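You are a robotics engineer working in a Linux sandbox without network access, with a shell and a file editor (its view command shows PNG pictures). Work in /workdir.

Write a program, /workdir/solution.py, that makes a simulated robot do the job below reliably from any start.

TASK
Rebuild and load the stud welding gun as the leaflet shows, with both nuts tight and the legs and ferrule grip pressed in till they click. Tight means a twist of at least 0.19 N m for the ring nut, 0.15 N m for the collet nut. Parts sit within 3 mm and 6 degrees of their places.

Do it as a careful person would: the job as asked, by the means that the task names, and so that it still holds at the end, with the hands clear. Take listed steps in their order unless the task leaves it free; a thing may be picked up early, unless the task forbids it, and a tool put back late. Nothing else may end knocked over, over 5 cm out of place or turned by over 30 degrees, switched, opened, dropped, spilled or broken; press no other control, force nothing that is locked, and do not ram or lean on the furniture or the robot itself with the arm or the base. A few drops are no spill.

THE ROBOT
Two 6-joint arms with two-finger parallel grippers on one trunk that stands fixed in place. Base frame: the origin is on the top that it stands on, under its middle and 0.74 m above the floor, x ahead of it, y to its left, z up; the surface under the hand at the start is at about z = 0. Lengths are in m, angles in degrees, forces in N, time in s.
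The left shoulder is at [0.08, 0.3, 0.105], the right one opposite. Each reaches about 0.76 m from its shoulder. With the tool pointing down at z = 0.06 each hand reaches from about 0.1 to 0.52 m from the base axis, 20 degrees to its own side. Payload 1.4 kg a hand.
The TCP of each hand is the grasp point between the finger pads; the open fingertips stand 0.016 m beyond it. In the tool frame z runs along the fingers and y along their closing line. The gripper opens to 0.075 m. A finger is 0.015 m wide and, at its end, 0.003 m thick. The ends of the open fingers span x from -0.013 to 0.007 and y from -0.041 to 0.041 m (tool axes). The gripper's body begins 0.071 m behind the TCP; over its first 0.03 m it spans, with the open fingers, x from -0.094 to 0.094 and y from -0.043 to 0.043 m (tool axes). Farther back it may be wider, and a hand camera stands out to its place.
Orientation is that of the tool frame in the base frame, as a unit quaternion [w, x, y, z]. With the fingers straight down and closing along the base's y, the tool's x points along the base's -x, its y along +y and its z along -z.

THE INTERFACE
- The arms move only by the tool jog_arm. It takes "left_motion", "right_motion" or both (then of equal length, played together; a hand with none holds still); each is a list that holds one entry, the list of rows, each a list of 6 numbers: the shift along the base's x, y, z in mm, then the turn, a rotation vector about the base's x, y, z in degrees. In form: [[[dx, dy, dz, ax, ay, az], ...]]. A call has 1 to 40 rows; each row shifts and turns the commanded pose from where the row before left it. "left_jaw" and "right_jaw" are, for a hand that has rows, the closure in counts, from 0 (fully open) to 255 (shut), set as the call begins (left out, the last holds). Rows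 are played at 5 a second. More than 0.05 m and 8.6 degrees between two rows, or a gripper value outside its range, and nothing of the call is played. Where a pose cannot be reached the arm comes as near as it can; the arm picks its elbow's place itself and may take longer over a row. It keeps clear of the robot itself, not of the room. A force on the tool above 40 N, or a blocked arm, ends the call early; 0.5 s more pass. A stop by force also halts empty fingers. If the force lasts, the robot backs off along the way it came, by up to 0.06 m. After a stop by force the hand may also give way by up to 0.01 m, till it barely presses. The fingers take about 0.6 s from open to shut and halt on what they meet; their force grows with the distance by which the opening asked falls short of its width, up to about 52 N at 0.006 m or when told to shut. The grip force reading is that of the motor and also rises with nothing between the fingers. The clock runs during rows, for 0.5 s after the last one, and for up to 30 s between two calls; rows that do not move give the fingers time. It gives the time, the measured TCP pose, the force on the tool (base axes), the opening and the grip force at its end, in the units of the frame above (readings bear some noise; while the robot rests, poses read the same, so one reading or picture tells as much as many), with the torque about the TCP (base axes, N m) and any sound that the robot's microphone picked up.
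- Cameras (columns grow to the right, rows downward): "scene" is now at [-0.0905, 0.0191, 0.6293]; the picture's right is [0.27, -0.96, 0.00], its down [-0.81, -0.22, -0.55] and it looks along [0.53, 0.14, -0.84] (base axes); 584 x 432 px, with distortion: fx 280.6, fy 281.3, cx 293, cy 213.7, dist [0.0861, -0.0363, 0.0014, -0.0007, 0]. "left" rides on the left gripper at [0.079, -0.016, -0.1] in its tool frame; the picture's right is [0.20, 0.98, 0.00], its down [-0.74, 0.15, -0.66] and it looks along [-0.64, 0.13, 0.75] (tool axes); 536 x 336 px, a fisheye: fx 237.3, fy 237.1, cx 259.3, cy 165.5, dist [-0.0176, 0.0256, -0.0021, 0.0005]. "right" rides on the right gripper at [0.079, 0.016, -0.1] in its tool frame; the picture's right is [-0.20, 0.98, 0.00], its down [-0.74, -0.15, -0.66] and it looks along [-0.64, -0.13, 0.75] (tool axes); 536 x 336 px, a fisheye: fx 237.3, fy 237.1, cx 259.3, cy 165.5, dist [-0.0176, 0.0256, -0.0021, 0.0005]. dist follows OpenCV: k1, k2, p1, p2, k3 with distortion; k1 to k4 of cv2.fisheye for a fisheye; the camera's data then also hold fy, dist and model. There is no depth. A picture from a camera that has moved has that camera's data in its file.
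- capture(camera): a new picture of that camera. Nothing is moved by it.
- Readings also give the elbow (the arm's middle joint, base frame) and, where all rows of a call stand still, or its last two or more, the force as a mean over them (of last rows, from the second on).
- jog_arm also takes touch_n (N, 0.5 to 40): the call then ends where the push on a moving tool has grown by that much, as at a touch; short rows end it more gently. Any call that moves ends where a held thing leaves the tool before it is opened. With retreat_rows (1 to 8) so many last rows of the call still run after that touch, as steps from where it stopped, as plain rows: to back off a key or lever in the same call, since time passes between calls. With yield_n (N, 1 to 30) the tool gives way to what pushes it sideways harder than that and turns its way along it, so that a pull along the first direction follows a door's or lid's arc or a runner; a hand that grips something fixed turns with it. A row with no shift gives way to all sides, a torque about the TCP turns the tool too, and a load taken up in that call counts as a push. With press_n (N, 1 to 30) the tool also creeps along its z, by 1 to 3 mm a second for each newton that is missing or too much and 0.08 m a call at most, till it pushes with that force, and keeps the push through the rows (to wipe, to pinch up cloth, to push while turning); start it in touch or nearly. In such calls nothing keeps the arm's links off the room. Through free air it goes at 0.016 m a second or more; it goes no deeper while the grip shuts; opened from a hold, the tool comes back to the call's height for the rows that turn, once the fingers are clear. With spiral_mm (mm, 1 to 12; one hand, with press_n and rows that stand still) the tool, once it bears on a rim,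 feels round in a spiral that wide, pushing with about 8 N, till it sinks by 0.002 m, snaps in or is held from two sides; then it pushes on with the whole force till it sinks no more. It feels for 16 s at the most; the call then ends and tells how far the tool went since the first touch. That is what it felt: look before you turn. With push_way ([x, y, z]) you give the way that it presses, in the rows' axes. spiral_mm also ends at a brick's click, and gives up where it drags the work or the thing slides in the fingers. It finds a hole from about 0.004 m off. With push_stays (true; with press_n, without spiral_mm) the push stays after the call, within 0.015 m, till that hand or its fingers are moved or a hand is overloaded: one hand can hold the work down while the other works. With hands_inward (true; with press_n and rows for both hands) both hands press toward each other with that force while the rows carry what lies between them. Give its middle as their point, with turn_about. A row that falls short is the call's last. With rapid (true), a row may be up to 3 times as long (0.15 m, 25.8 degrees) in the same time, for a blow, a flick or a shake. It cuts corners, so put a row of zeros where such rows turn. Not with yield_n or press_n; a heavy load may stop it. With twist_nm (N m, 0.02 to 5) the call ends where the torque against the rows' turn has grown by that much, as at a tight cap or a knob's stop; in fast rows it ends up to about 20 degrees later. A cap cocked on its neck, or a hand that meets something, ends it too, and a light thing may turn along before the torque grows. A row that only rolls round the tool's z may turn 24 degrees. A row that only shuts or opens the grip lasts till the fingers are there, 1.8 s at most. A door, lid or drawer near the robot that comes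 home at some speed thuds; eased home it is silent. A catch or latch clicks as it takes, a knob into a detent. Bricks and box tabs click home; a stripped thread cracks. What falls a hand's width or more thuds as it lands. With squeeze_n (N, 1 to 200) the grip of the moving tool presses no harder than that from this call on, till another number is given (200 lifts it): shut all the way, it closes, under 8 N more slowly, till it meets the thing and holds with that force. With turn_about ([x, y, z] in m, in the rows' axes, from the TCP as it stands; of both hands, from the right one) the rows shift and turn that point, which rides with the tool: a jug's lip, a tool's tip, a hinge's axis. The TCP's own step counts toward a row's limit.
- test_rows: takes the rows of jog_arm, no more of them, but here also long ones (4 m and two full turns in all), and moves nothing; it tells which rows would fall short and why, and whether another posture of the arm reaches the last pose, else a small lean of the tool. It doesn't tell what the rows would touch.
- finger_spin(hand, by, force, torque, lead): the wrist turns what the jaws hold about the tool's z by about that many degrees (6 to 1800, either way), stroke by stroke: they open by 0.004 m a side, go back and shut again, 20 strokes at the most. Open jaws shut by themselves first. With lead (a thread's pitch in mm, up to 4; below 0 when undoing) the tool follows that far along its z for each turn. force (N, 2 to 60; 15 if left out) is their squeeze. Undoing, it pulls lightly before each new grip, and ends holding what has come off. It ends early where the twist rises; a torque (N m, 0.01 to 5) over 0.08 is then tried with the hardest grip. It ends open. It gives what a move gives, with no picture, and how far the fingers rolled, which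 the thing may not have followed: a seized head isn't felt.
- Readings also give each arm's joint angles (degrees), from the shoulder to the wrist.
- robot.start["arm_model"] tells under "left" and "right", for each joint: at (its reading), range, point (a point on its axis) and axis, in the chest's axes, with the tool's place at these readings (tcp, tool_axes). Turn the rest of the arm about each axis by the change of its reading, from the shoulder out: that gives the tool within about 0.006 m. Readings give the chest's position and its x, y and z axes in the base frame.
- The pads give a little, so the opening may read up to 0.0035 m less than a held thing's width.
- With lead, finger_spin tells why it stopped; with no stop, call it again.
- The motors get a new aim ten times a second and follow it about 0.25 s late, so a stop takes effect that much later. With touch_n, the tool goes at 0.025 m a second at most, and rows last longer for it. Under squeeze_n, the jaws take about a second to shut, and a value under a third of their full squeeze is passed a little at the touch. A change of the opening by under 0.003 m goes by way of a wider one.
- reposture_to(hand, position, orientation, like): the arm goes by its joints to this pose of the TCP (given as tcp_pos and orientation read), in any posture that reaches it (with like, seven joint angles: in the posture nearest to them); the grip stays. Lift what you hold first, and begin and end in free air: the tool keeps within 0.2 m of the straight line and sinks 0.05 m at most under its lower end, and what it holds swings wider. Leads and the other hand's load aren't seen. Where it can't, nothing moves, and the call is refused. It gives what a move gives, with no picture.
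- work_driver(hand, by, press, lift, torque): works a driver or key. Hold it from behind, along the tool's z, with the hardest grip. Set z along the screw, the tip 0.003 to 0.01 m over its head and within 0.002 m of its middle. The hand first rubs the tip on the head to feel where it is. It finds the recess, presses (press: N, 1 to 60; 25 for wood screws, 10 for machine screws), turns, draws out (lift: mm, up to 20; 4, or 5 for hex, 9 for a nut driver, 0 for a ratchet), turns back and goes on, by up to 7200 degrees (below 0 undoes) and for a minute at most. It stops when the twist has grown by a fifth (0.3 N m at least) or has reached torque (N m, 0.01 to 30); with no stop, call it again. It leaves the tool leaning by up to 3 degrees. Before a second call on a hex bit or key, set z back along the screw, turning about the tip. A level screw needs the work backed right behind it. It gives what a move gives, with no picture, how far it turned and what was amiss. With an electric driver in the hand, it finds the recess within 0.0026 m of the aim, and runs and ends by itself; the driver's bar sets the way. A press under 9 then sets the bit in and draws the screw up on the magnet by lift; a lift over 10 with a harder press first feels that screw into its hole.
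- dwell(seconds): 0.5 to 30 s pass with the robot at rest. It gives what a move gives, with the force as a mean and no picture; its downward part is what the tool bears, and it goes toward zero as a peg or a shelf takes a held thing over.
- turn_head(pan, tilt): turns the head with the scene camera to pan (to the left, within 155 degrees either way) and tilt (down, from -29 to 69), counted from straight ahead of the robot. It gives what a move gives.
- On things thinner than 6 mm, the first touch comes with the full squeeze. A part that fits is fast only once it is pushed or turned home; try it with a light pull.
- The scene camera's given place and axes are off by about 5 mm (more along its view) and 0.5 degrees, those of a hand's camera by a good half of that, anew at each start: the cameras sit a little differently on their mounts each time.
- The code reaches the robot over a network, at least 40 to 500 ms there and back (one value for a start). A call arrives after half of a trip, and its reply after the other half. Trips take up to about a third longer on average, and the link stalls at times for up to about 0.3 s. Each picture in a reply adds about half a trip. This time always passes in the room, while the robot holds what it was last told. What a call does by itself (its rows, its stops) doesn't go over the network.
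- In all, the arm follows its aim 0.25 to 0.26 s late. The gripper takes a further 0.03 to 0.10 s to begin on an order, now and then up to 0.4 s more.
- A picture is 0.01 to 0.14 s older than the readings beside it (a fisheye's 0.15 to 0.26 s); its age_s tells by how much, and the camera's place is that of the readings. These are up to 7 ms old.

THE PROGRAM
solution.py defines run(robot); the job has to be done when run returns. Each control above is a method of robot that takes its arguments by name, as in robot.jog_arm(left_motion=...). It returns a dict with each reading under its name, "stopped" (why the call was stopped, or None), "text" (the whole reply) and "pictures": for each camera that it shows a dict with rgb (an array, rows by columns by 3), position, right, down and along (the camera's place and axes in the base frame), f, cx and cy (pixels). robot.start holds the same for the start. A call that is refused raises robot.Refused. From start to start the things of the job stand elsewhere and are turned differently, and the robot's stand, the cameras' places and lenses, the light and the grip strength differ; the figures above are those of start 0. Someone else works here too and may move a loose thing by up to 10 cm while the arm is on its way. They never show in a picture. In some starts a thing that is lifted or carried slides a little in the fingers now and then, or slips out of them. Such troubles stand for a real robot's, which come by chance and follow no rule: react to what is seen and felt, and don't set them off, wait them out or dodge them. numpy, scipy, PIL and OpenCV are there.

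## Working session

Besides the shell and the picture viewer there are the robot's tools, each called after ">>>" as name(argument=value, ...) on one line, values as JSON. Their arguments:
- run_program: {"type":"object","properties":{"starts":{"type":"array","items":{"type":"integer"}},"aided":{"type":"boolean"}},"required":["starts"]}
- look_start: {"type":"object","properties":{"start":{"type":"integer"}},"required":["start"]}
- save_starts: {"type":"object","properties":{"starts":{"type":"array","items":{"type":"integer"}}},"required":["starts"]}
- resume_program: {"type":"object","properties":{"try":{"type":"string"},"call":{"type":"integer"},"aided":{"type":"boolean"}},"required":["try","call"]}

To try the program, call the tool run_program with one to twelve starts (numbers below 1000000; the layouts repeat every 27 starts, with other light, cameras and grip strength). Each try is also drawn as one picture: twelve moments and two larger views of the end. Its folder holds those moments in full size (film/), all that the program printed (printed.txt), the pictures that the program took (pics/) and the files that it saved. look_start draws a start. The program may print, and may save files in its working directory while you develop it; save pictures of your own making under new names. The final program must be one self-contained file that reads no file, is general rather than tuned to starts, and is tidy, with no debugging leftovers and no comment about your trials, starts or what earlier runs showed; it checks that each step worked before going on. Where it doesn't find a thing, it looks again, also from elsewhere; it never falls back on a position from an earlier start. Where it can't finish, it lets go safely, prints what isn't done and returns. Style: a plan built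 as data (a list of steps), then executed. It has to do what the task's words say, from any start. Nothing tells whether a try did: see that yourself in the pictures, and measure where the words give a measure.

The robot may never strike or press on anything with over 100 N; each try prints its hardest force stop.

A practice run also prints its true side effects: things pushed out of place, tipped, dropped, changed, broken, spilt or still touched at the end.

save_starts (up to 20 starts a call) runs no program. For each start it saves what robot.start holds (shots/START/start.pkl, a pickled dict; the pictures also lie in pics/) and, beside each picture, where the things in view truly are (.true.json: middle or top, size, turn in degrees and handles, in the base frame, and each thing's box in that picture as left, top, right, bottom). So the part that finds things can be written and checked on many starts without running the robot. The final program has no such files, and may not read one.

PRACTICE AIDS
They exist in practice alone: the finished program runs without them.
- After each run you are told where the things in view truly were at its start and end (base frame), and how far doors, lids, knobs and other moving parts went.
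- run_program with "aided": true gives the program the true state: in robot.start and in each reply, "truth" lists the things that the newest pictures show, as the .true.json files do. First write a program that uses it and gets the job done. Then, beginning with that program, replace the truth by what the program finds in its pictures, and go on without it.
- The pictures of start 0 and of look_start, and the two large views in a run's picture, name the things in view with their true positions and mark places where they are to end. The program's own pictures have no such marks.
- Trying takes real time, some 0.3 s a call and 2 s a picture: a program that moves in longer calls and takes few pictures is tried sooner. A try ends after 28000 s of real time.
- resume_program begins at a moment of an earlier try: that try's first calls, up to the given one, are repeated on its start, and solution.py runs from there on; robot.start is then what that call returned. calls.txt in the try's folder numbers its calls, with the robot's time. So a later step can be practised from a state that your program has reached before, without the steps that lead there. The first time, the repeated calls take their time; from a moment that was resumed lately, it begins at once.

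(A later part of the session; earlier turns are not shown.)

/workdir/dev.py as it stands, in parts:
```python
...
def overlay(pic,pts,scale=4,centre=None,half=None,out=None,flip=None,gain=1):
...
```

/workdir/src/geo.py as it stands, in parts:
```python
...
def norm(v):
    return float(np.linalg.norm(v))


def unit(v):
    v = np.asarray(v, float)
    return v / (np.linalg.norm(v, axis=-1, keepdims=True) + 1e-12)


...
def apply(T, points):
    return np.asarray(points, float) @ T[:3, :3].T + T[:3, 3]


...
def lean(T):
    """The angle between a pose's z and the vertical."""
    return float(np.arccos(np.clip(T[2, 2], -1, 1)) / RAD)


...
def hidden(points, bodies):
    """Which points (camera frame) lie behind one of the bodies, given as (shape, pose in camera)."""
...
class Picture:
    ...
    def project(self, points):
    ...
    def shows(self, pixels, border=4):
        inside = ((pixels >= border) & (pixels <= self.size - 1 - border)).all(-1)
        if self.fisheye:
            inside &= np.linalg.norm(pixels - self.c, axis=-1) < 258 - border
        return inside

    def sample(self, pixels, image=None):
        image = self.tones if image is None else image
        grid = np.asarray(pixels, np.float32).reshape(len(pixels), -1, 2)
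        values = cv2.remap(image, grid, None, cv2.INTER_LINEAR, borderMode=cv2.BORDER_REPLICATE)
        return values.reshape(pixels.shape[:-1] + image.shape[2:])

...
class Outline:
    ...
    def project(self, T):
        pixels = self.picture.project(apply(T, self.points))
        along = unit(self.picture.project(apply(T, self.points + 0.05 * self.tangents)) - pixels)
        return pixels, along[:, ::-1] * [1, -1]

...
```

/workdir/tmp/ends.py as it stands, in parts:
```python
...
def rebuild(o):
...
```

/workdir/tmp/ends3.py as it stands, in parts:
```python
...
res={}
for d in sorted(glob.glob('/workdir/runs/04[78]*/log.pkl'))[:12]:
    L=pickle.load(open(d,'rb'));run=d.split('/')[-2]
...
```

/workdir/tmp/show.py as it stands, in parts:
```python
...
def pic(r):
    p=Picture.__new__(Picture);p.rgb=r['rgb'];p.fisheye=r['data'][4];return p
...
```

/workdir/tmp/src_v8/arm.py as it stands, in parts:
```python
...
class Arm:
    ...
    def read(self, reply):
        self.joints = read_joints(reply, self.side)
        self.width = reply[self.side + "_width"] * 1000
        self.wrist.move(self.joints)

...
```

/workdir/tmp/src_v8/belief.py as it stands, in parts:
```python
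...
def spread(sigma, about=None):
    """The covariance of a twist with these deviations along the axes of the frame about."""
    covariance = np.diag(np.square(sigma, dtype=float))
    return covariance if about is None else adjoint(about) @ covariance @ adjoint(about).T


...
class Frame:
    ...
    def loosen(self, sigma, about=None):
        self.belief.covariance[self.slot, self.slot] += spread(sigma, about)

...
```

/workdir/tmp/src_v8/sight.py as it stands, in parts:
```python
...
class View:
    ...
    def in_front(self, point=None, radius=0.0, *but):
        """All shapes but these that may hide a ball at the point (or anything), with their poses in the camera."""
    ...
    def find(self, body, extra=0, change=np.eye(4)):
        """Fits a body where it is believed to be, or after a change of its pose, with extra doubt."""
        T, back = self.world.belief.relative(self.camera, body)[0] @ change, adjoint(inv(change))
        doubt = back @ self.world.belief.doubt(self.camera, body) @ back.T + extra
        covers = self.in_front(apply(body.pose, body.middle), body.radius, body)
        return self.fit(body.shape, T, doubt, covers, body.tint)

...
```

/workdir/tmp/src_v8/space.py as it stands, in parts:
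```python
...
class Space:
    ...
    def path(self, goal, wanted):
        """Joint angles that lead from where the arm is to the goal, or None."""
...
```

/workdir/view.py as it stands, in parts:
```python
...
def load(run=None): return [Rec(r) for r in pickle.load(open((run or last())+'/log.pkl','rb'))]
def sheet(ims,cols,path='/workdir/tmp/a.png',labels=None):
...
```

```bash
cd /workdir && cat src/fitting.py src/plan.py src/things.py
```

```text
from handling import *

# ---------------------------------------------------------------- fitting a part into the gun


@dataclass
class Gate:
    """The height of a part's foot where it has to go into (way 1) or over (way -1) other parts, or the gun."""
    height: float
    way: int
    hosts: tuple


def into(height, *hosts):
    return Gate(height, 1, hosts)


def over(height, *hosts):
    return Gate(height, -1, hosts)


def sits(part, seat, proud):
    miss = inv(seat) @ part.local
    return norm(miss[:2, 3]) < 2.5 and miss[2, 3] < proud and lean(miss) < 5


def seen_seated(world, part, seat, proud=1.8):
    """Looks for the part at its seat in the gun or above, in doubt also from elsewhere; tells whether it is there."""
    eyes, target = [arm.pose[:3, 3] for arm in world.arms.values()], apply(world.gun.pose @ seat, part.middle)
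    for views in map(world.look, SIDES), (look_at(world, target, world.arms.values(), eyes) for _ in range(3)):
        part.put(shifted(seat, UP), [1, 1, 3, 1.5, 1.5, 2], world.gun)
        seen = False
        for view in views:
            seen |= view.measure(part)
            if seen and turned_over(view, part):
                return False
        if not seen:
            part.lose()
        elif sits(part, seat, proud):
            return True
    return False


@dataclass
class Fitting:
    """A part goes down through its gates to rest (mm over the table) at (0, y) of the gun.

    It is let go drop above that, or pressed in till it clicks."""
    name: str
    rest: float
    gates: list
    y: float = 0
    yaw: float = 0
    click: bool = False
    drop: float = 0

    def __str__(self):
        return f"fitting the {self.name}"

    def at(self, height):
        return pose((0, self.y, height), rot_z(self.yaw))

    def place(self, world):
        height = self.rest + self.drop
        return Place(world.gun, self.at(height), self.gates[0].height - height + 14, 0)

    def engages(self, world, part):
        x, y, z = apply(inv(world.gun.pose), part.position)
        return np.hypot(x, y - self.y) < 6 and z < self.gates[0].height + 8

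    def haunts(self, world):
        """Where else than on the table the part may be."""
        in_gun = world.gun, [self.at(height) for height in np.arange(self.rest, self.gates[0].height + 3, 7)]
        return [in_gun, (world.rack, [pose(IN_RACK[self.name])])] if self.name in IN_RACK else [in_gun]

    def fetch(self, world, part, place):
        """Gets the part into a hand that can bring it to its place, by way of the table if need be."""
        afresh = world.setbacks > 0 and world.setbacks % 2 == 0 and part.name not in IN_RACK
        for _ in range(4):
            if isinstance(part.parent, Wrist):
                arm = world.arms[part.parent.side]
                if self.engages(world, part):
                    return arm, max(spins(part.kind, place.pose, 10), key=lambda T: T[:3, 0] @ part.pose[:3, 0])
                costs, poses = hold_costs(world, part, arm, place, inv(part.local)[None], 7, 0)
                if np.isfinite(costs[0]) and not afresh:
                    return arm, poses[0]
                set_down(world, arm, free_spots(world, part))
            if not part.found:
                raise Trouble(f"the {part.name} is not where it was put")
            with undone_by(part.dismiss):
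                move, afresh = next_move(world, part, place), False
            world.tried += [(move.arm, move.tool), (move.arm, move.end)]
            stand_by(world, world.other(move.arm), [move.tool, move.end], self.y)
            take(world, part, move)
            if move.place is not place:
                set_down(world, move.arm, [move.place])
        raise Trouble(f"no hand gets a good hold of the {part.name}")

    def do(self, world):
        part = world.parts[self.name]
        if not world.setbacks:
            world.rig.clicked, world.tried = False, []
        if not part.found:
            locate(world, part, self.haunts(world))
        if part.parent is world.gun and sits(part, self.at(self.rest), 2) and world.rig.clicked >= self.click:
            part.seat_at(self.at(self.rest), world.gun)
        else:
            Insertion(world, part, self, *self.fetch(world, part, self.place(world))).run()


class Insertion:
    """Guides a held part through its gates, watched by the cameras of both hands."""

    def __init__(self, world, part, fitting, arm, goal):
        self.world, self.part, self.fitting, self.arm = world, part, fitting, arm
        self.yaw = bearing((inv(world.gun.pose) @ goal)[:, 0])
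        self.gate = fitting.gates[0]

    @property
    def hosts(self):
        return [self.world.parts[name] for name in self.gate.hosts]

    @property
    def height(self):
        return apply(inv(self.world.gun.pose), self.part.position)[2]

    def tool(self, height, aside=(0, 0, 0), tilt=(0, 0, 0)):
        """The tool's pose that puts the part's foot so high on the axis of the gate."""
        gun = self.world.gun.pose
        axes = [inv(gun) @ host.pose for host in self.hosts] or [pose((0, self.fitting.y, 0))]
        points = np.array([T[:3, 3] + T[:3, 2] * (self.gate.height - T[2, 3]) / T[2, 2] for T in axes])
        yaw = self.yaw + (wrap(bearing(points[0] - points[1]) - self.yaw, 180) if len(points) == 2 else 0)
        goal = shifted(gun @ pose((*points.mean(0)[:2], height), rot_z(yaw)), aside)
        return turned(goal, tilt, goal[:3, 3]) @ inv(self.part.local)

    def inspect(self, disturbed=True):
        check_width(self.arm, self.part)
        if disturbed:
            self.part.loosen([0.4, 0.05, 0.4, 0.1, 1.5, 0.7], contact(self.part))
            for host in self.hosts:
                host.sway()
        own = self.world.look(self.arm.side)
        check_hold(own, self.part)
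        for host in self.hosts:
            own.measure(host, play=False)
        other = self.world.look(self.world.other(self.arm).side)
        for body in self.part, *self.hosts:
            other.measure(body, play=False)
        reassess([own, other], self.part)

    def feel_rim(self):
        """Takes in that the part, having missed a hole of the gun, stands on its rim."""
        gun, part, rim = self.world.gun, self.part, self.gate.height - 0.3
        if not self.hosts and -0.9 < self.height - rim < 3.8 and spans(self.arm, part):
            check_hold(self.world.look(self.arm.side), part)
            up = (inv(gun.pose) @ part.pose)[2, :3]
            self.world.belief.fuse(gun, part, np.array([[*up, 0, 0, 0]]) / 0.6, np.array([rim - self.height]) / 0.6)

    def move_to(self, height, force=0.0, mm=2.0):
        push = self.arm.give(-force * UP, point=self.part.position)
        self.arm.glide(self.tool(height), mm, 2, push=push, free=False)

    def line_up(self):
        arm, level = self.arm, self.gate.height
        travel(self.world, arm, self.tool(level + 14))
        stand_by(self.world, self.world.other(arm), [self.tool(level)], self.fitting.y)
        self.inspect()
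        arm.glide(self.tool(level + 6), 3)
        self.inspect(disturbed=False)
        arm.settle(self.tool(level + 4), 0.5, self.part.local[:3, 3])

    def go_straight(self):
        if self.height > self.gate.height + 12:
            self.move_to(self.gate.height + 4, mm=4)
        self.move_to(self.gate.height - 4)

    def go_slanted(self, side):
        """Tips the part so that the rims overlap, drags it till they catch, and stands it up."""
        arm, level = self.arm, self.gate.height
        way = side * unit((self.part if self.part.kind.period == 180 else arm).pose[:3, 1] * [1, 1, 0])
        tilt = 5.5 * self.gate.way * np.cross(UP, way)
        for _ in range(2):
            arm.glide(self.tool(level + 4, -1.5 * way, tilt), 3, 3, free=False)
        arm.glide(self.tool(level - 1, -1.5 * way, tilt), 2, free=False)
        centred = arm.joints_along([self.tool(level - 1, tilt=tilt)])[0] + arm.bias
        arm.play([centred + arm.give(drag * way - 2.2 * UP, point=self.part.position)
                  for drag in np.linspace(0, 1.5, 7)])
        self.move_to(level - 5, 2)

    def enter(self, gate):
        self.gate = gate
        for attempt in range(7):
            if attempt > 0:
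                self.feel_rim()
                self.move_to(gate.height + 6, mm=3)
                self.inspect()
            self.go_slanted((-1) ** (attempt - 1)) if attempt % 3 else self.go_straight()
            if self.height > gate.height - 2.5:
                self.move_to(gate.height - 3, 2.5)
            if self.height < gate.height - 2.5:
                return
        raise Trouble(f"the {self.part.name} does not go in")

    def go_down(self):
        """Lowers the part to its seat; one that clicks is pressed till it does."""
        level, click = self.fitting.rest + self.fitting.drop, self.fitting.click
        for force in (2, 4, 6, 9) if click else (0 if self.fitting.drop else 2, 4, 6):
            with suppress(Trouble):
                self.move_to(level - click * (force > 2), force, mm=3)
            if self.world.rig.clicked if click else self.height < level + 1.8:
                return
        if self.height > level + 5:
            raise Trouble(f"the {self.part.name} sticks above its seat")

    def withdraw(self):
        if self.fitting.engages(self.world, self.part) and spans(self.arm, self.part):
            self.move_to(self.fitting.gates[0].height + 12, mm=3)

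    def run(self):
        world, arm, part, fitting = self.world, self.arm, self.part, self.fitting
        with undone_by(self.withdraw):
            if not fitting.engages(world, part):
                self.line_up()
            for gate in fitting.gates:
                if self.height > gate.height - 2.5:
                    self.enter(gate)
            self.go_down()
        clear = headroom(part, arm.pose)
        let_go(arm, part, world.gun)
        arm.glide(backed_off(arm, arm.pose, max(clear + 3, 25)), 6, free=False)
        seat = pose((0, fitting.y, fitting.rest), rot_z(self.yaw))
        shows = fitting.rest + part.kind.height > BOSS_TOP
        if shows and not seen_seated(world, part, seat, 7 if fitting.click else 2):
            raise Trouble(f"the {part.name} is not in its seat")
        if fitting.click and not world.rig.clicked:
            raise Trouble(f"the {part.name} did not click")
        part.seat_at(seat, world.gun)
from screwing import *

LEGS = ("first gun leg", "second gun leg")
PLAN = [
    Survey(),
    Fitting("plunge spring", 90, [into(125)], drop=24),
    Fitting("gun piston", 112, [into(125)]),
    Fitting("ring nut", 119.7, [over(170, "gun piston"), over(159, "gun piston"), over(125)]),
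    Tightening("ring nut", 115, 1.6, 0.19),
    Fitting("dust bellows", 131, [over(170, "gun piston"), over(159, "gun piston")]),
    Fitting("stud collet", 154, [into(170, "gun piston")]),
    Fitting("collet nut", 161.3, [over(192, "stud collet"), over(179, "stud collet"), over(170, "stud collet")]),
    Tightening("collet nut", 158, 1.1, 0.15),
    Fitting("long weld stud", 173, [into(192, "stud collet")]),
    Fitting("first gun leg", 90, [into(114)], y=LEG_SPAN, click=True),
    Fitting("second gun leg", 90, [into(114)], y=-LEG_SPAN, click=True),
    Fitting("foot plate", 194.5, [over(223, *LEGS), over(208, *LEGS)], yaw=90),
    Fitting("ferrule grip", 194.5, [over(223, "long weld stud"), over(213, "foot plate"), into(205, "foot plate")],
            click=True),
    Fitting("ceramic ferrule", 206, [over(223, "long weld stud"), into(214.5, "ferrule grip")], drop=2),
]
ATTEMPTS = 10


def regroup(world):
    """After a trouble: finds out what the hands still hold, and makes room for a new attempt."""
    for arm in world.arms.values():
        arm.relax()
        if arm.load is not None and not spans(arm, arm.load):
            arm.load.lose()
            arm.load.fallen, arm.load = True, None
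    if world.setbacks > 1 and world.gun.found:
        for arm in world.arms.values():
            with suppress(Trouble):
                if arm.load is None and world.setbacks % 3 == 0:
                    arm.wrist.forget(0.4)
                    calibrate(world, arm)
                park(world, arm)


def carry_out(world, step):
    """Does one step of the plan, trying again after a trouble; tells whether it is done."""
    for world.setbacks in range(ATTEMPTS):
        try:
            if world.setbacks:
                regroup(world)
            step.do(world)
            return True
        except (Trouble, ValueError) as trouble:
            print(f"While {step}: {trouble}.")
    return False


def stand_down(world):
    """Puts down what a hand still holds, and takes both hands clear."""
    for arm in world.arms.values():
        with suppress(Trouble):
            if arm.load is not None:
                set_down(world, arm, free_spots(world, arm.load))
    for arm in world.arms.values():
        with suppress(Trouble):
            park(world, arm)


def run(robot):
    world = World(robot)
    left = list(PLAN)
    while left and carry_out(world, left[0]):
        left.pop(0)
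    stand_down(world)
    print("Not done: " + ", ".join(map(str, left)) + "." if left else "The gun is rebuilt and loaded.")
from belief import *

# ---------------------------------------------------------------- the things of the job

BLUE = Tint((-2.2, -0.2), (-0.33, 0.52), (0.14, 0.14))
ORANGE = Tint((-2.4, -0.1), (0.52, -0.5), (0.16, 0.2))
YELLOW = Tint((-1.8, 0.1), (0.13, -0.6), (0.08, 0.17))
RED = Tint((-1.6, -0.2), (0.9, 0.02), (0.2, 0.12))
BLACK = Tint((-2.6, -0.7), (-0.06, 0.15), (0.04, 0.07))
SILVER = Tint((-1.3, 0.5), (-0.06, 0.12), (0.035, 0.05))
CREAM = Tint((0.14, 0.5), (-0.03, 0.04), (0.03, 0.04))
PAPER = Tint((-0.5, 0.5), (-0.05, 0.1), (0.02, 0.025))
WOOD = Tint((-1.0, 0.15), (0.08, -0.1), (0.025, 0.035))

BLOCK_TOP, BOSS_TOP, LEG_SPAN = 113.7, 124.9, 46.0
BORE = [(11.1 * x, 11.1 * y, BOSS_TOP) for x, y in ((1, 1), (-1, 1), (-1, -1), (1, -1))]

GUN = [box((-29, 29), (-60, 60), (89, BLOCK_TOP)),
       tube(0, 18.5, BLOCK_TOP, BOSS_TOP),
       Mark(*[("ring", (0, y, BLOCK_TOP), 5.2) for y in (-LEG_SPAN, LEG_SPAN)],
            *[("line", BORE[i], BORE[i - 1]) for i in range(4)]),
       box((-54.8, 54.8), (-75, 75), (0, 7.9)),
       tube(0, 39.3, 7.9, 28.1),
       tube(0, 30.75, 28.1, 89, rims=[1]),
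       *[tube(0, 5.7, 7.9, 11.5, (x, y), rims=[2], sides=[]) for x in (-41, 41) for y in (-61, 61)],
       Hull([(x, y, z) for y in (-15, 15) for x, z in ((20, 46.5), (20, 75.8), (137, 26.6), (137, 57.2))],
            [(0, 2), (1, 3), (2, 3), (4, 6), (5, 7), (6, 7), (3, 7), (2, 6)]),
       box((30, 66), (-8, 8), (66, 84), []),
       Hull([(x, y, z) for y in (-13, 13) for x, z in ((137, 30), (137, 54), (180, 0), (231, 0), (231, 28))], [])]

RACK = [box((-18, 18), (-120, 70), (3.3, 18.6)),
        box((-18, 18), (-139, 89), (0, 3.3), [(1, 3), (5, 7), (1, 5), (3, 7)]),
        Mark(("ring", (0, 50, 18.6), 6))]

LEAFLET = [Hull([(x, y, z) for x in (-210.5, 210.5) for y, z in ((-95, 4), (55, 264.7), (-92, 0), (59, 262))],
                [(0, 4), (1, 5), (0, 1), (4, 5)]),
           box((-210.5, 210.5), (-92, 97), (0, 3), []),
           Hull([(x, y, z) for x in (-150, 150) for y, z in ((-90, 0), (97, 0), (58, 258))], [])]

BACK_WALL = [box((0, 300), (-2000, 2000), (-800, 1500), [])]
MAST = [tube(0, 49, 0, 52), tube(0, 38, 52, 100),
        Hull([(x + dx, y, z) for x, z in ((0, 100), (-170, 480)) for dx in (-22, 22) for y in (-22, 22)])]
ARM_FOOT = [box((-38, 38), (-102, 102), (0, 5))]

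SPRING = [tube(7.2, 8.6, 0.9, 20.9, rims=[1, 2, 3])]
PISTON = [box((-9.6, 9.6), (-9.6, 9.6), (0.4, 12.8)),
          Lathe([(0, 12.8), (8.85, 12.8), (8.85, 41), (8.85, 57.6), (6.55, 57.6), (6.55, 42), (0, 42)],
                rims=[1, 2, 3, 4])]
RING_NUT = [cap(9.65, 19.2, 23.55, 15.5)]
BELLOWS = [Lathe([(9.6, 0.9), (12.3, 0.9), (15.3, 2.4), (15.3, 18.1), (12.3, 20), (9.6, 20)], rims=[0, 2, 3, 5])]
COLLET = [tube(4.0, 5.7, 0.7, 37, rims=[1, 2, 3])]
COLLET_NUT = [cap(6.3, 9.7, 13.2, 15.6)]
STUD = [tube(0, 3.6, 0.8, 48)]
LEG = [Lathe([(0, 1), (4.9, 1), (4.9, 103.6), (2.95, 103.6), (2.95, 116), (0, 116)], rims=[1, 2, 4])]
FOOT_PLATE = [tube(12.2, 19.9, 0.7, 10.1),
              *[tube(3.5, 8.9, 0.7, 8.2, (x, 0)) for x in (-LEG_SPAN, LEG_SPAN)],
              *[box(x, (-7.5, 7.5), (0.7, 8), [(0, 4), (1, 5), (2, 6), (3, 7)]) for x in ((-41, -17), (17, 41))]]
GRIP = [Lathe([(5.6, 0.6), (11.75, 0.6), (11.75, 11), (15.2, 11), (15.2, 19.3), (9, 19.3), (9, 10.8), (5.6, 10.8)],
              rims=[0, 1, 3, 4, 5, 7])]
FERRULE = [tube(4.4, 8.45, 0.6, 15.4)]


def finger_shape(sign, width, carrier):
    def corners(*points):
        return [(x, sign * (y + width / 2), z) for x, y, z in points]

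    middle = (7.5, 0, -12.6), (7.5, 6.5, -12.6), (-16.5, 0, 1.9), (-16.5, 6.5, 1.9)
    heel = (-42.8, 0, -38.1), (-42.8, 12.5, -38.1)
    solids = [Hull(corners((7.5, 0, 15.6), (7.5, 1.5, 15.6), (-4.5, 0, 15.6), (-4.5, 1.5, 15.6), *middle),
                   [(1, 5), (2, 6), (0, 2)]),
              Hull(corners(*middle, (11.7, 0, -51.6), (11.7, 20.9, -57.9), *heel), [(1, 5), (2, 6)]),
              Hull(corners((11.7, 3, -57.9), (11.7, 20.9, -57.9), (11.7, 4, -64), (11.7, 20.9, -64), *heel,
                           (-60, 0, -64.6), (-60, 20.9, -64.6), (-20, 3, -64.6), (-20, 20.9, -64.6)),
                   [(1, 3)] if carrier else [(1, 3), (2, 3), (3, 9)])]
    if carrier:
        solids.append(Hull(corners(*[(x, y, z) for x in (-25, 11.7) for y in (-32, 20.9) for z in (-68.6, -65.3)]),
                           [(5, 7), (6, 7), (2, 6)]))
    return solids


def hand_shape(side, width):
    sign = 1 if side == "left" else -1
    return [*finger_shape(sign, width, True), *finger_shape(-sign, width, False),
            box((-94, 8), (-43, 43), (-130, -69), [])]


# Balls (x, y, z, radius) that enclose each link, in the link's frame.
LINK_BALLS = ([(0, 0, -75, 42), (0, 0, -35, 42), (20, 0, 0, 52)],
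              [(0, 0, 60, 42), (0, 0, 110, 38), (0, 0, 160, 40), (0, 0, 210, 48), (0, 0, 264, 60)],
              [(15, 0, 55, 56), (75, 0, 60, 46), (130, 0, 60, 38), (185, 0, 60, 38), (245, 0, 60, 50)],
              [(10, 0, -35, 44), (40, 0, -72, 42)],
              [(0, 0, 0, 38)],
              [(0, 0, -38, 35)])


def body_balls(side):
    """Balls that enclose the gripper's body and its camera, in the tool frame."""
    y = -16 if side == "left" else 16
    return np.array([*[(x, edge, -77, 14) for x in (-80, -56, -30, -5) for edge in (-30, 30)],
                     (-44, 0, -98, 37), (-79, 0, -86, 20), (-8, 0, -78, 17),
                     (0, y, -132, 15), (25, y, -125, 15), (52, y, -118, 14), (81, y, -106, 22)])


def finger_balls(width):
    """Balls that fill both fingers, and small ones along their outer edges, in the tool frame."""
    balls = [(x, 9, -61, 11) for x in (-85, -66)]
    for z, count in ((-57, 3), (-41, 4), (-27, 4), (-15, 4), (-5, 4), (3, 4), (9, 4), (14.2, 4)):
        half = 0.75 + 0.125 * (15.6 - z)
        for x in np.linspace(-4.5 - 0.72 * (15.6 - z) + half, 7.5 - 0.1 * min(z + 12, 0) - half, count):
            balls.append((x, half, z, half * 1.1 + 0.3))
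    for edge in ([(7.5, 6.5, -12.6), (11.7, 20.9, -57.9)], [(-16.5, 6.5, 1.9), (-42.8, 12.5, -38.1)]):
        balls += [(*point, 0.3) for point in np.linspace(*edge, 8)]
    balls = np.array(balls) + (0, width / 2, 0, 0)
    return np.vstack([balls, balls * (1, -1, 1, 1)])
```

```bash
cd /workdir && cat tmp/q.py; echo ------; cat tmp/ends.py; echo -----; cat tmp/sol_dev.py; echo ----; cat tmp/tcrop.py; for s in 355 357 360; do echo == $s; cat runs/050_start$s/printed.txt | cut -c1-600; done
```

```text
from ends import *
from show import overlay,sheet,pic,load
import search
ims=[];lab=[]
for run,n in ('050_start355','stud collet'),('050_start357','stud collet'),('050_start360','stud collet'),('050_start361','stud collet'),('050_start363','stud collet'):
    L=load('/workdir/runs/'+run);S=[(i,r) for i,r in enumerate(L) if r['tag']==n and n in r['poses'] and r['cam']!='scene' and r['parents'][n] not in SIDES]
    S=[(i,r) for i,r in S if r['parents'][n] is None and lean(r['poses'][n])>45][:6]+[(i,r) for i,r in S if r['parents'][n]=='gun body'][:2]
    for i,r in S:
        w,part,view=rebuild(dict(r=r,run=run,n=n));part.loosen([.5,.5,1,.5,.5,0]);fits=[view.find(part),view.find(part,spread([.5,.5,2.5,0,0,0]),part.flip if hasattr(part,'flip') else turned(np.eye(4),(180,0,0),part.middle))]
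        p=view.picture;X=apply(inv(r['camT'])@r['poses'][n],part.middle);hh=26*p.f[0]/norm(X);T=inv(r['camT'])@r['poses'][n]
        ev='%.0f %.0f'%(search.open_top(view,part,*fits),search.open_top(view,part,*fits[::-1])) if all(fits) else '-'
        ims.append(overlay(pic(r),[p.project(apply(T,[(0,0,41),(0,0,42)]))],centre=tuple(p.project(X)),half=(hh,hh),out=200,gain=1.3));lab.append('%s %d %.1f c%.1f %s'%(run[-2:],i,norm(X)/p.f[0],unit(inv(T)[:3,3]-part.middle)[2],ev))
    while len(ims)%8: ims.append(ims[-1]*0);lab.append('')
sheet(ims,8,'/workdir/tmp/a.png',labels=lab)
------
from snaps import *
COL=pickle.load(open('/workdir/tmp/colours.pkl','rb'));C0=COL['037_start133']
def rebuild(o):
    b=o['r'];w=pickle.loads(BASE);w.belief.covariance[:]=0;w.table_colours=dict(COL.get(o['run'],{}))
    for s,arm in w.arms.items():
        arm.joints=b['joints'][s];arm.width=b['width'][s];wr=arm.wrist;wr.joints=None;wr.move(arm.joints);wr.offsets=np.zeros(9);wr.local=np.eye(4)
        wr.local=inv(wr.pose)@b['wrists'][s];wr.loosen([.25,.25,.25,.08,.08,.08])
    w.cameras[b['cam']].local=b['mount']
    for body in w.bodies:
        if body.name in KINDS: body.kind=KINDS[body.name];body.shape=body.kind.shape
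        if body.name in b['poses'] and body.name not in('arm foot','mast'):
            par=b['parents'][body.name];par=w.arms[par].wrist if par in SIDES else w.gun if par=='gun body' else None
            body.put(b['poses'][body.name] if par is None else inv(par.pose)@b['poses'][body.name],FIXED,par)
    return w,w.parts[o['n']],View(w,b['cam'],picture(b['jpg'],b['data']))
def own_points(fit,rival,near=1.3):
    pixels,normals=fit.outline.project(fit.pose);others,across=rival.outline.project(rival.pose)
    d=pixels[:,None]-others
    shared=(np.linalg.norm(d,axis=2)<2.2)&(np.abs((d*across).sum(2))<near)&(np.abs(normals@across.T)>.7)
    own=~shared.any(1)
    return fit.outline.match(pixels,normals,0.8)[1][own],pixels[own]
def both(view,part):
    part.loosen([.5,.5,.5,.5,.5,0],pose(part.middle));a=view.find(part)
    if a is None: return
    b=view.find(part,spread([0.5,0.5,1.5,0,0,0]),inv(part.pose)@view.camera.pose@a.pose@turned(np.eye(4),(180,0,0),part.middle))
    if b is None: return
    return a,b
if __name__=='__main__':
    E=pickle.load(open('/workdir/tmp/endset.pkl','rb'));out=[];cnt={}
    for o in E:
        k=(o['n'],o['t']['tilt']>45);cnt[k]=cnt.get(k,0)+1
        if cnt[k]>45 or 'spring' in o['n']: continue
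        try: w,part,view=rebuild(o)
        except TypeError: continue
        r=both(view,part)
        if r is None: continue
        a,b=r;out.append(dict(run=o['run'],i=o['i'],n=o['n'],t=o['t'],a=own_points(a,b)[0],b=own_points(b,a)[0],ma=a.merit,mb=b.merit,ta=a.trust,tb=b.trust,share=a.outline.share,scale=norm(a.pose[:3,3])/view.picture.f[0],lean=lean(part.pose),bear=bearing(part.pose[:3,2])))
    pickle.dump(out,open('/workdir/tmp/ends.pkl','wb'))
-----
import sys
sys.path[:0]=['/workdir/tmp']
from harness import *
import plan,search,travel as tv,builtins
_carry=plan.carry_out;W={}
def say(text):
    e=sys.exc_info()[1]
    if e is None: return print('\n'+text)
    w=W['w'];n=STATE['tag'];dump(w,'trouble%d'%STATE['calls'])
    fr=traceback.extract_tb(e.__traceback__)
    p=w.parts.get(n)
    print('\n  !! c%d i%d'%(STATE['calls'],len(LOG)-1),str(e).replace('the '+n+' ',''),'@',fr[-2].name,*([apply(p.pose,p.middle).round().astype(int),'t%d'%lean(p.pose),'true',brief(n)] if p else []),end='')
    if not isinstance(e,Trouble): print(traceback.format_exc()[-500:])
plan.print=say
def carry(w,step):
    W['w']=w;n=getattr(step,'name','survey');tag(n);print(' |%s t%d'%(n.split()[-1],STATE['t']),end='')
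    try: return _carry(w,step)
    finally:
        if n=='survey': print(' c%d'%STATE['calls'],*[p.name+' MISSING' for p in w.parts.values() if not p.found],end='')
plan.carry_out=carry
@guarded
def run(robot): plan.run(Spy(robot))
----
# tcrop RUN name half_mm i.. : crops round the true place of a part
import sys
from show import load,overlay,pic,sheet
from snaps import *
run=sys.argv[1];L=load('/workdir/runs/'+run);n=sys.argv[2];h=float(sys.argv[3]);ims=[];lab=[]
idx=[j for x in sys.argv[4:] for j in (range(int(x.split(':')[0]),min(len(L),int(x.split(':')[1]))) if ':' in x else [int(x)])]
for i in idx:
    r=L[i];p=picture(r['jpg'],r['data']);back=inv(r['camT']);T=[t for t in r['truth'] if t['name'] in n]
    if not T: continue
    X=apply(back,np.array(T[0]['centre'])*1000);c=p.project(X)
    if X[2]<10 or not p.shows(c[None])[0]: continue
    hh=h*p.f[0]/norm(X)
    ims.append(overlay(pic(r),[],centre=tuple(c),half=(hh,hh),out=200,gain=1.3));lab.append('%d%s t%d %.1f'%(i,r['cam'][0],T[0]['tilt'],norm(X)/p.f[0]))
sheet(ims,min(8,len(ims)),'/workdir/tmp/a.png',labels=lab)
== 355
 |survey t0 c15 |spring t46 d=112.6 |piston t90 d=110.8 |nut t127
  !! c82 i29 DROP @ travel [344 377 102] t4 true (397,387 z0-16 t0 y-1) d=118.2 END (375,191 z120-136 t0 y24) |nut t232 1073 0.60 |bellows t352 d=130.8 |collet t401
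  !! c209 i65 DROP @ travel [441 148 242] t17 true (482,16 z-1-13 t90 y22) d=151.6 seat [ 0.4 -1.1 -1.7 -0.9 -0.1] END (375,191 z154-192 t180 y-176) |nut t505
  !! c266 i83 DROP @ travel [285 295  63] t2 true (261,287 z0-16 t0 y7) d=160.6 END (375,190 z161-177 t0 y94)
The gun is rebuilt and loaded.
real 645 s cpu 93 s
== 357
 |survey t0 c15 |spring t45 d=114.0 |piston t86 125:125 d=111.0 |nut t124 [! 81  thud, thud]
  !! c82 i29 DROP @ travel [282  83 208] t5 true (72,-37 z0-16 t180 y123) FLIP 26 t179 DOWN t90  d=118.5 END (330,100 z120-136 t0 y67) |nut t328 1080 0.57 |bellows t463 170:169 d=130.9 |collet t510
  !! c243 i72 DROP @ travel [377 -15 185] t12 true (433,-93 z-1-13 t90 y-158) SLID [-3  0 -2  0 -3 -3] d=151.8 END (330,100 z154-192 t180 y5) |nut t618
  !! c297 i90 DROP @ travel [350 191 204] t4 true (390,216 z0-16 t180 y156) FLIP 27 t179
  !! c310 i95 has moved @ fetch [390 221   8] t179 true (390,216 z0-16 t180 y156)
  !! c325 i99 there is no room to put down @ sd [357 225  33] t174 true (359,221 z24-43 t174 y154)
  !! c333 i101 there is no room to put down @ sd [236 357 344] t173 true (234,351 z335-354 t174 y168)
  !! c337 i101 there is no room to put down @ sd [235 357 344] t173 true (233,351 z335-354 t174 y168)
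  !! c341 i101 there is no room to put down @ sd [234 359 346] t173 true (231,353 z337-356 t174 y168)
  !! c349 i103 there is no room to put down @ sd [236 358 343] t173 true (232,352 z333-353 t174 y168)
  !! c353 i103 there is no room to put down @ sd [234 359 345] t173 true (231,353 z336-355 t174 y168)
  !! c357 i103 there is no room to put down @ sd [235 357 345] t173 true (232,351 z336-355 t174 y168)
  !! c365 i105 there is no room to put down @ sd [236 358 345] t173 true (233,352 z335-355 t174 y167)
Not done: fitting the collet nut.
real 907 s cpu 179 s
== 360
 |survey t0 c15 |spring t51 d=112.8 |piston t98 d=111.3 |nut t141
  !! c82 i29 DROP @ travel [289 267 108] t9 true (290,270 z0-16 t180 y152)
  !! c92 i33 is nowhere to be seen @ do [290 268 108] t0 true (290,270 z0-16 t180 y152) FLIP 16 t177 DOWN t90  d=118.5 seat [-0.1 -0.2 -1.9 -1.3  0.7] END (280,150 z120-136 t0 y137) |nut t379 928 no 0.10 1089 0.63 |bellows t511
  !! c208 i62 the collet nut has moved @ fetch [228 416  11] t0 true (229,418 z0-21 t0 y46) d=130.4 |collet t579 [! 257  thud, thud]
  !! c258 i76 DROP @ travel [309  62 325] t14 true (352,5 z-2-14 t90 y31) 170:169/158 d=154.0 END (280,150 z154-192 t180 y162) |nut t725 [! 321  thud, thud]
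  !! c322 i96 DROP @ travel [347 169 227] t8 true (636,384 z0-26 t90 y177)
  !! c344 i106 has moved @ fetch [634 379  13] t94 true (636,384 z0-26 t90 y177) SLID [-10  -1  -3  -1   1   5]/167 d=165.6 seat [ 0.7  0.4  7.4  0.3 -0.1]
  !! c397 i121 is not in its seat @ do [280 144 177] t0 true (281,149 z170-186 t180 y172)/170/168 170:170/168/169 170:169
  !! c474 i140 sticks above its seat @ g [280 145 211] t0 true (280,150 z203-220 t177 y173) DOWN t0  FLIP 16 t179
  !! c490 i143 has moved @ fetch [ 201 -122    8] t179 true (206,-118 z0-16 t180 y-150)
  !! c511 i146 the right arm was stopped @ must [ 211 -154   39] t170 true (220,-149 z29-50 t171 y-164) [! 519 stopped in row 5 (right hand): the force on the tool passed its limit at 54 N (hand on the robot's body)] DOWN t89 
  !! c532 i151 has moved @ fetch [432 -94  17] t86 true (436,-87 z-4-30 t90 y-173) d=160.9 FLIP 8 t178 seat [   0.9   -0.8   14.9 -179.5    0. ]
  !! c568 i161 is not in its seat @ do [281 144 169] t178 true (280,150 z161-177 t0 y173)
  !! c582 i164 the right arm cannot reach that far @ glide [281 145 169] t179 true (280,149 z161-177 t0 y172)
  !! c589 i166 the right arm cannot reach that far @ glide [282 145 211] t1 true (283,148 z203-221 t176 y-17)
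Not done: fitting the collet nut.
real 1393 s cpu 312 s
```

```bash
cd /workdir && sed -i "s/COL.get(o\['run'\],{})/COL.get(o['run'],C0)/" tmp/ends.py && rm -f tmp/a.png && ./py tmp/q.py 2>&1 | tail -5; ls -la tmp/a.png
```

```text
-rw-r--r-- 1 agent agent 1796676 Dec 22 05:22 tmp/a.png
```

View /workdir/tmp/a.png

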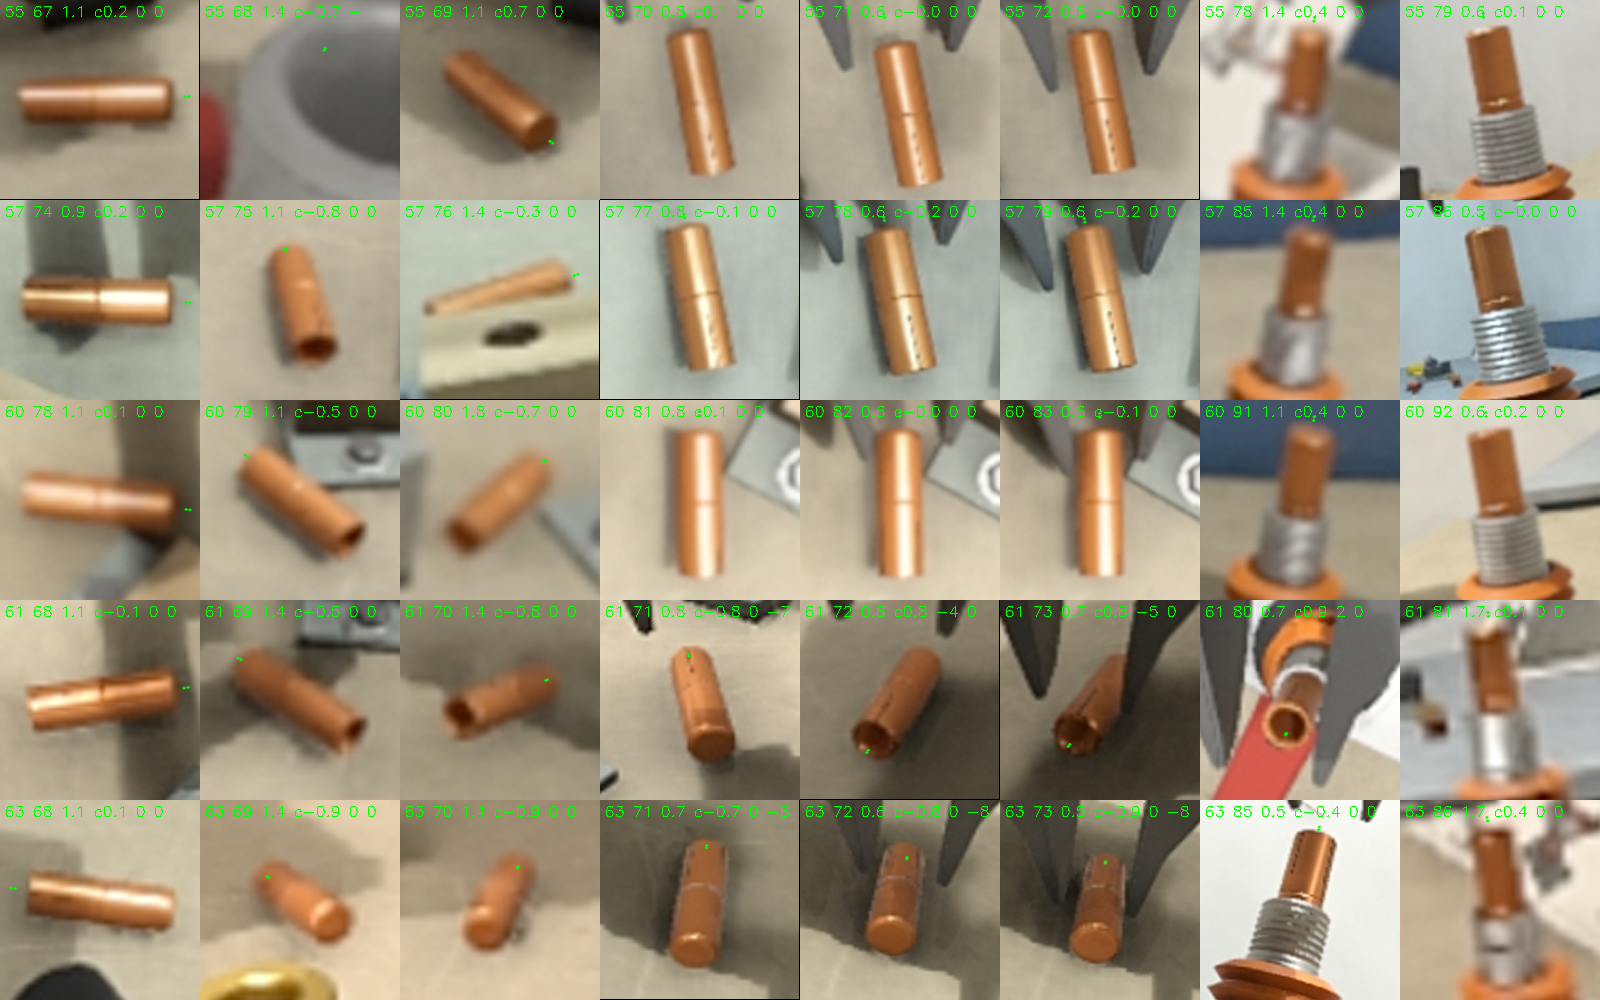

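```bash
cd /workdir && cat > tmp/q.py <<'EOF'
from ends import *
from show import overlay,sheet,pic,load
import search,glob,os
ims=[];lab=[];n='stud collet'
def cue(view,part,fit):
    p=view.picture;eye=inv(fit.pose)[:3,3];top=part.high[2]*UP
    g=np.array([(x,y,0) for x in np.linspace(-3,3,7) for y in np.linspace(-3,3,7) if x*x+y*y<=9.1])
    side=unit(eye*[1,1,0]);across=np.cross(UP,side)
    body=np.array([5.6*(np.cos(a)*side+np.sin(a)*across)+h*UP for a in np.linspace(-.9,.9,5) for h in np.linspace(8,32,7)])
    f=lambda P:p.sample(p.project(apply(fit.pose,P))[:,None],p.tints)[:,0,0]
    e,b=f(top+g),f(body)
    return np.percentile(b,25)-e.min(),np.ptp(e),np.median(b)-np.median(e)
R=[]
for d in sorted(glob.glob('/workdir/runs/0[345]*_start*')):
    run=os.path.basename(d)
    if not os.path.exists(d+'/log.pkl') or not any(k in open(d+'/printed.txt').read() for k in('DROP','t90','t89')): continue
    L=load(d)
    for i,r in enumerate(L):
        if not(r['tag']==n and n in r['poses'] and r['cam']!='scene' and 'parents' in r and r['parents'][n] is None and 45<lean(r['poses'][n])<135): continue
        try: w,part,view=rebuild(dict(r=r,run=run,n=n))
        except Exception as e: continue
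        part.loosen([.5,.5,1,.5,.5,0]);fits=[view.find(part),view.find(part,spread([.5,.5,2.5,0,0,0]),part.flip)]
        if not all(fits): continue
        for fit in fits:
            eye=inv(fit.pose)[:3,3]-part.high[2]*UP;p=view.picture
            X=apply(fit.pose,part.high[2]*UP)
            if unit(eye)[2]<.3 or norm(eye)>1.7*p.f[0] or not p.shows(p.project(X)[None])[0] or hidden(X[None],view.in_front(None,0,part))[0]: continue
            c=cue(view,part,fit);hh=16*p.f[0]/norm(X)
            R.append((c,overlay(pic(r),[],centre=tuple(p.project(X)),half=(hh,hh),out=150,gain=1.3),'%.1f %.1f|%.1f %.1f %.1f'%(norm(eye)/p.f[0],unit(eye)[2],*c)))
R.sort(key=lambda r:r[0][0]);print(len(R))
R=R[::1+len(R)//70]
sheet([r[1] for r in R],10,'/workdir/tmp/a.png',labels=[r[2] for r in R])
EOF
rm -f tmp/a.png; time ./py tmp/q.py 2>&1 | tail -5; ls -la tmp/a.png
```

```text
24
-rw-r--r-- 1 agent agent 566443 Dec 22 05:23 tmp/a.png
real	0m11.041s
user	0m10.057s
sys	0m0.991s
```

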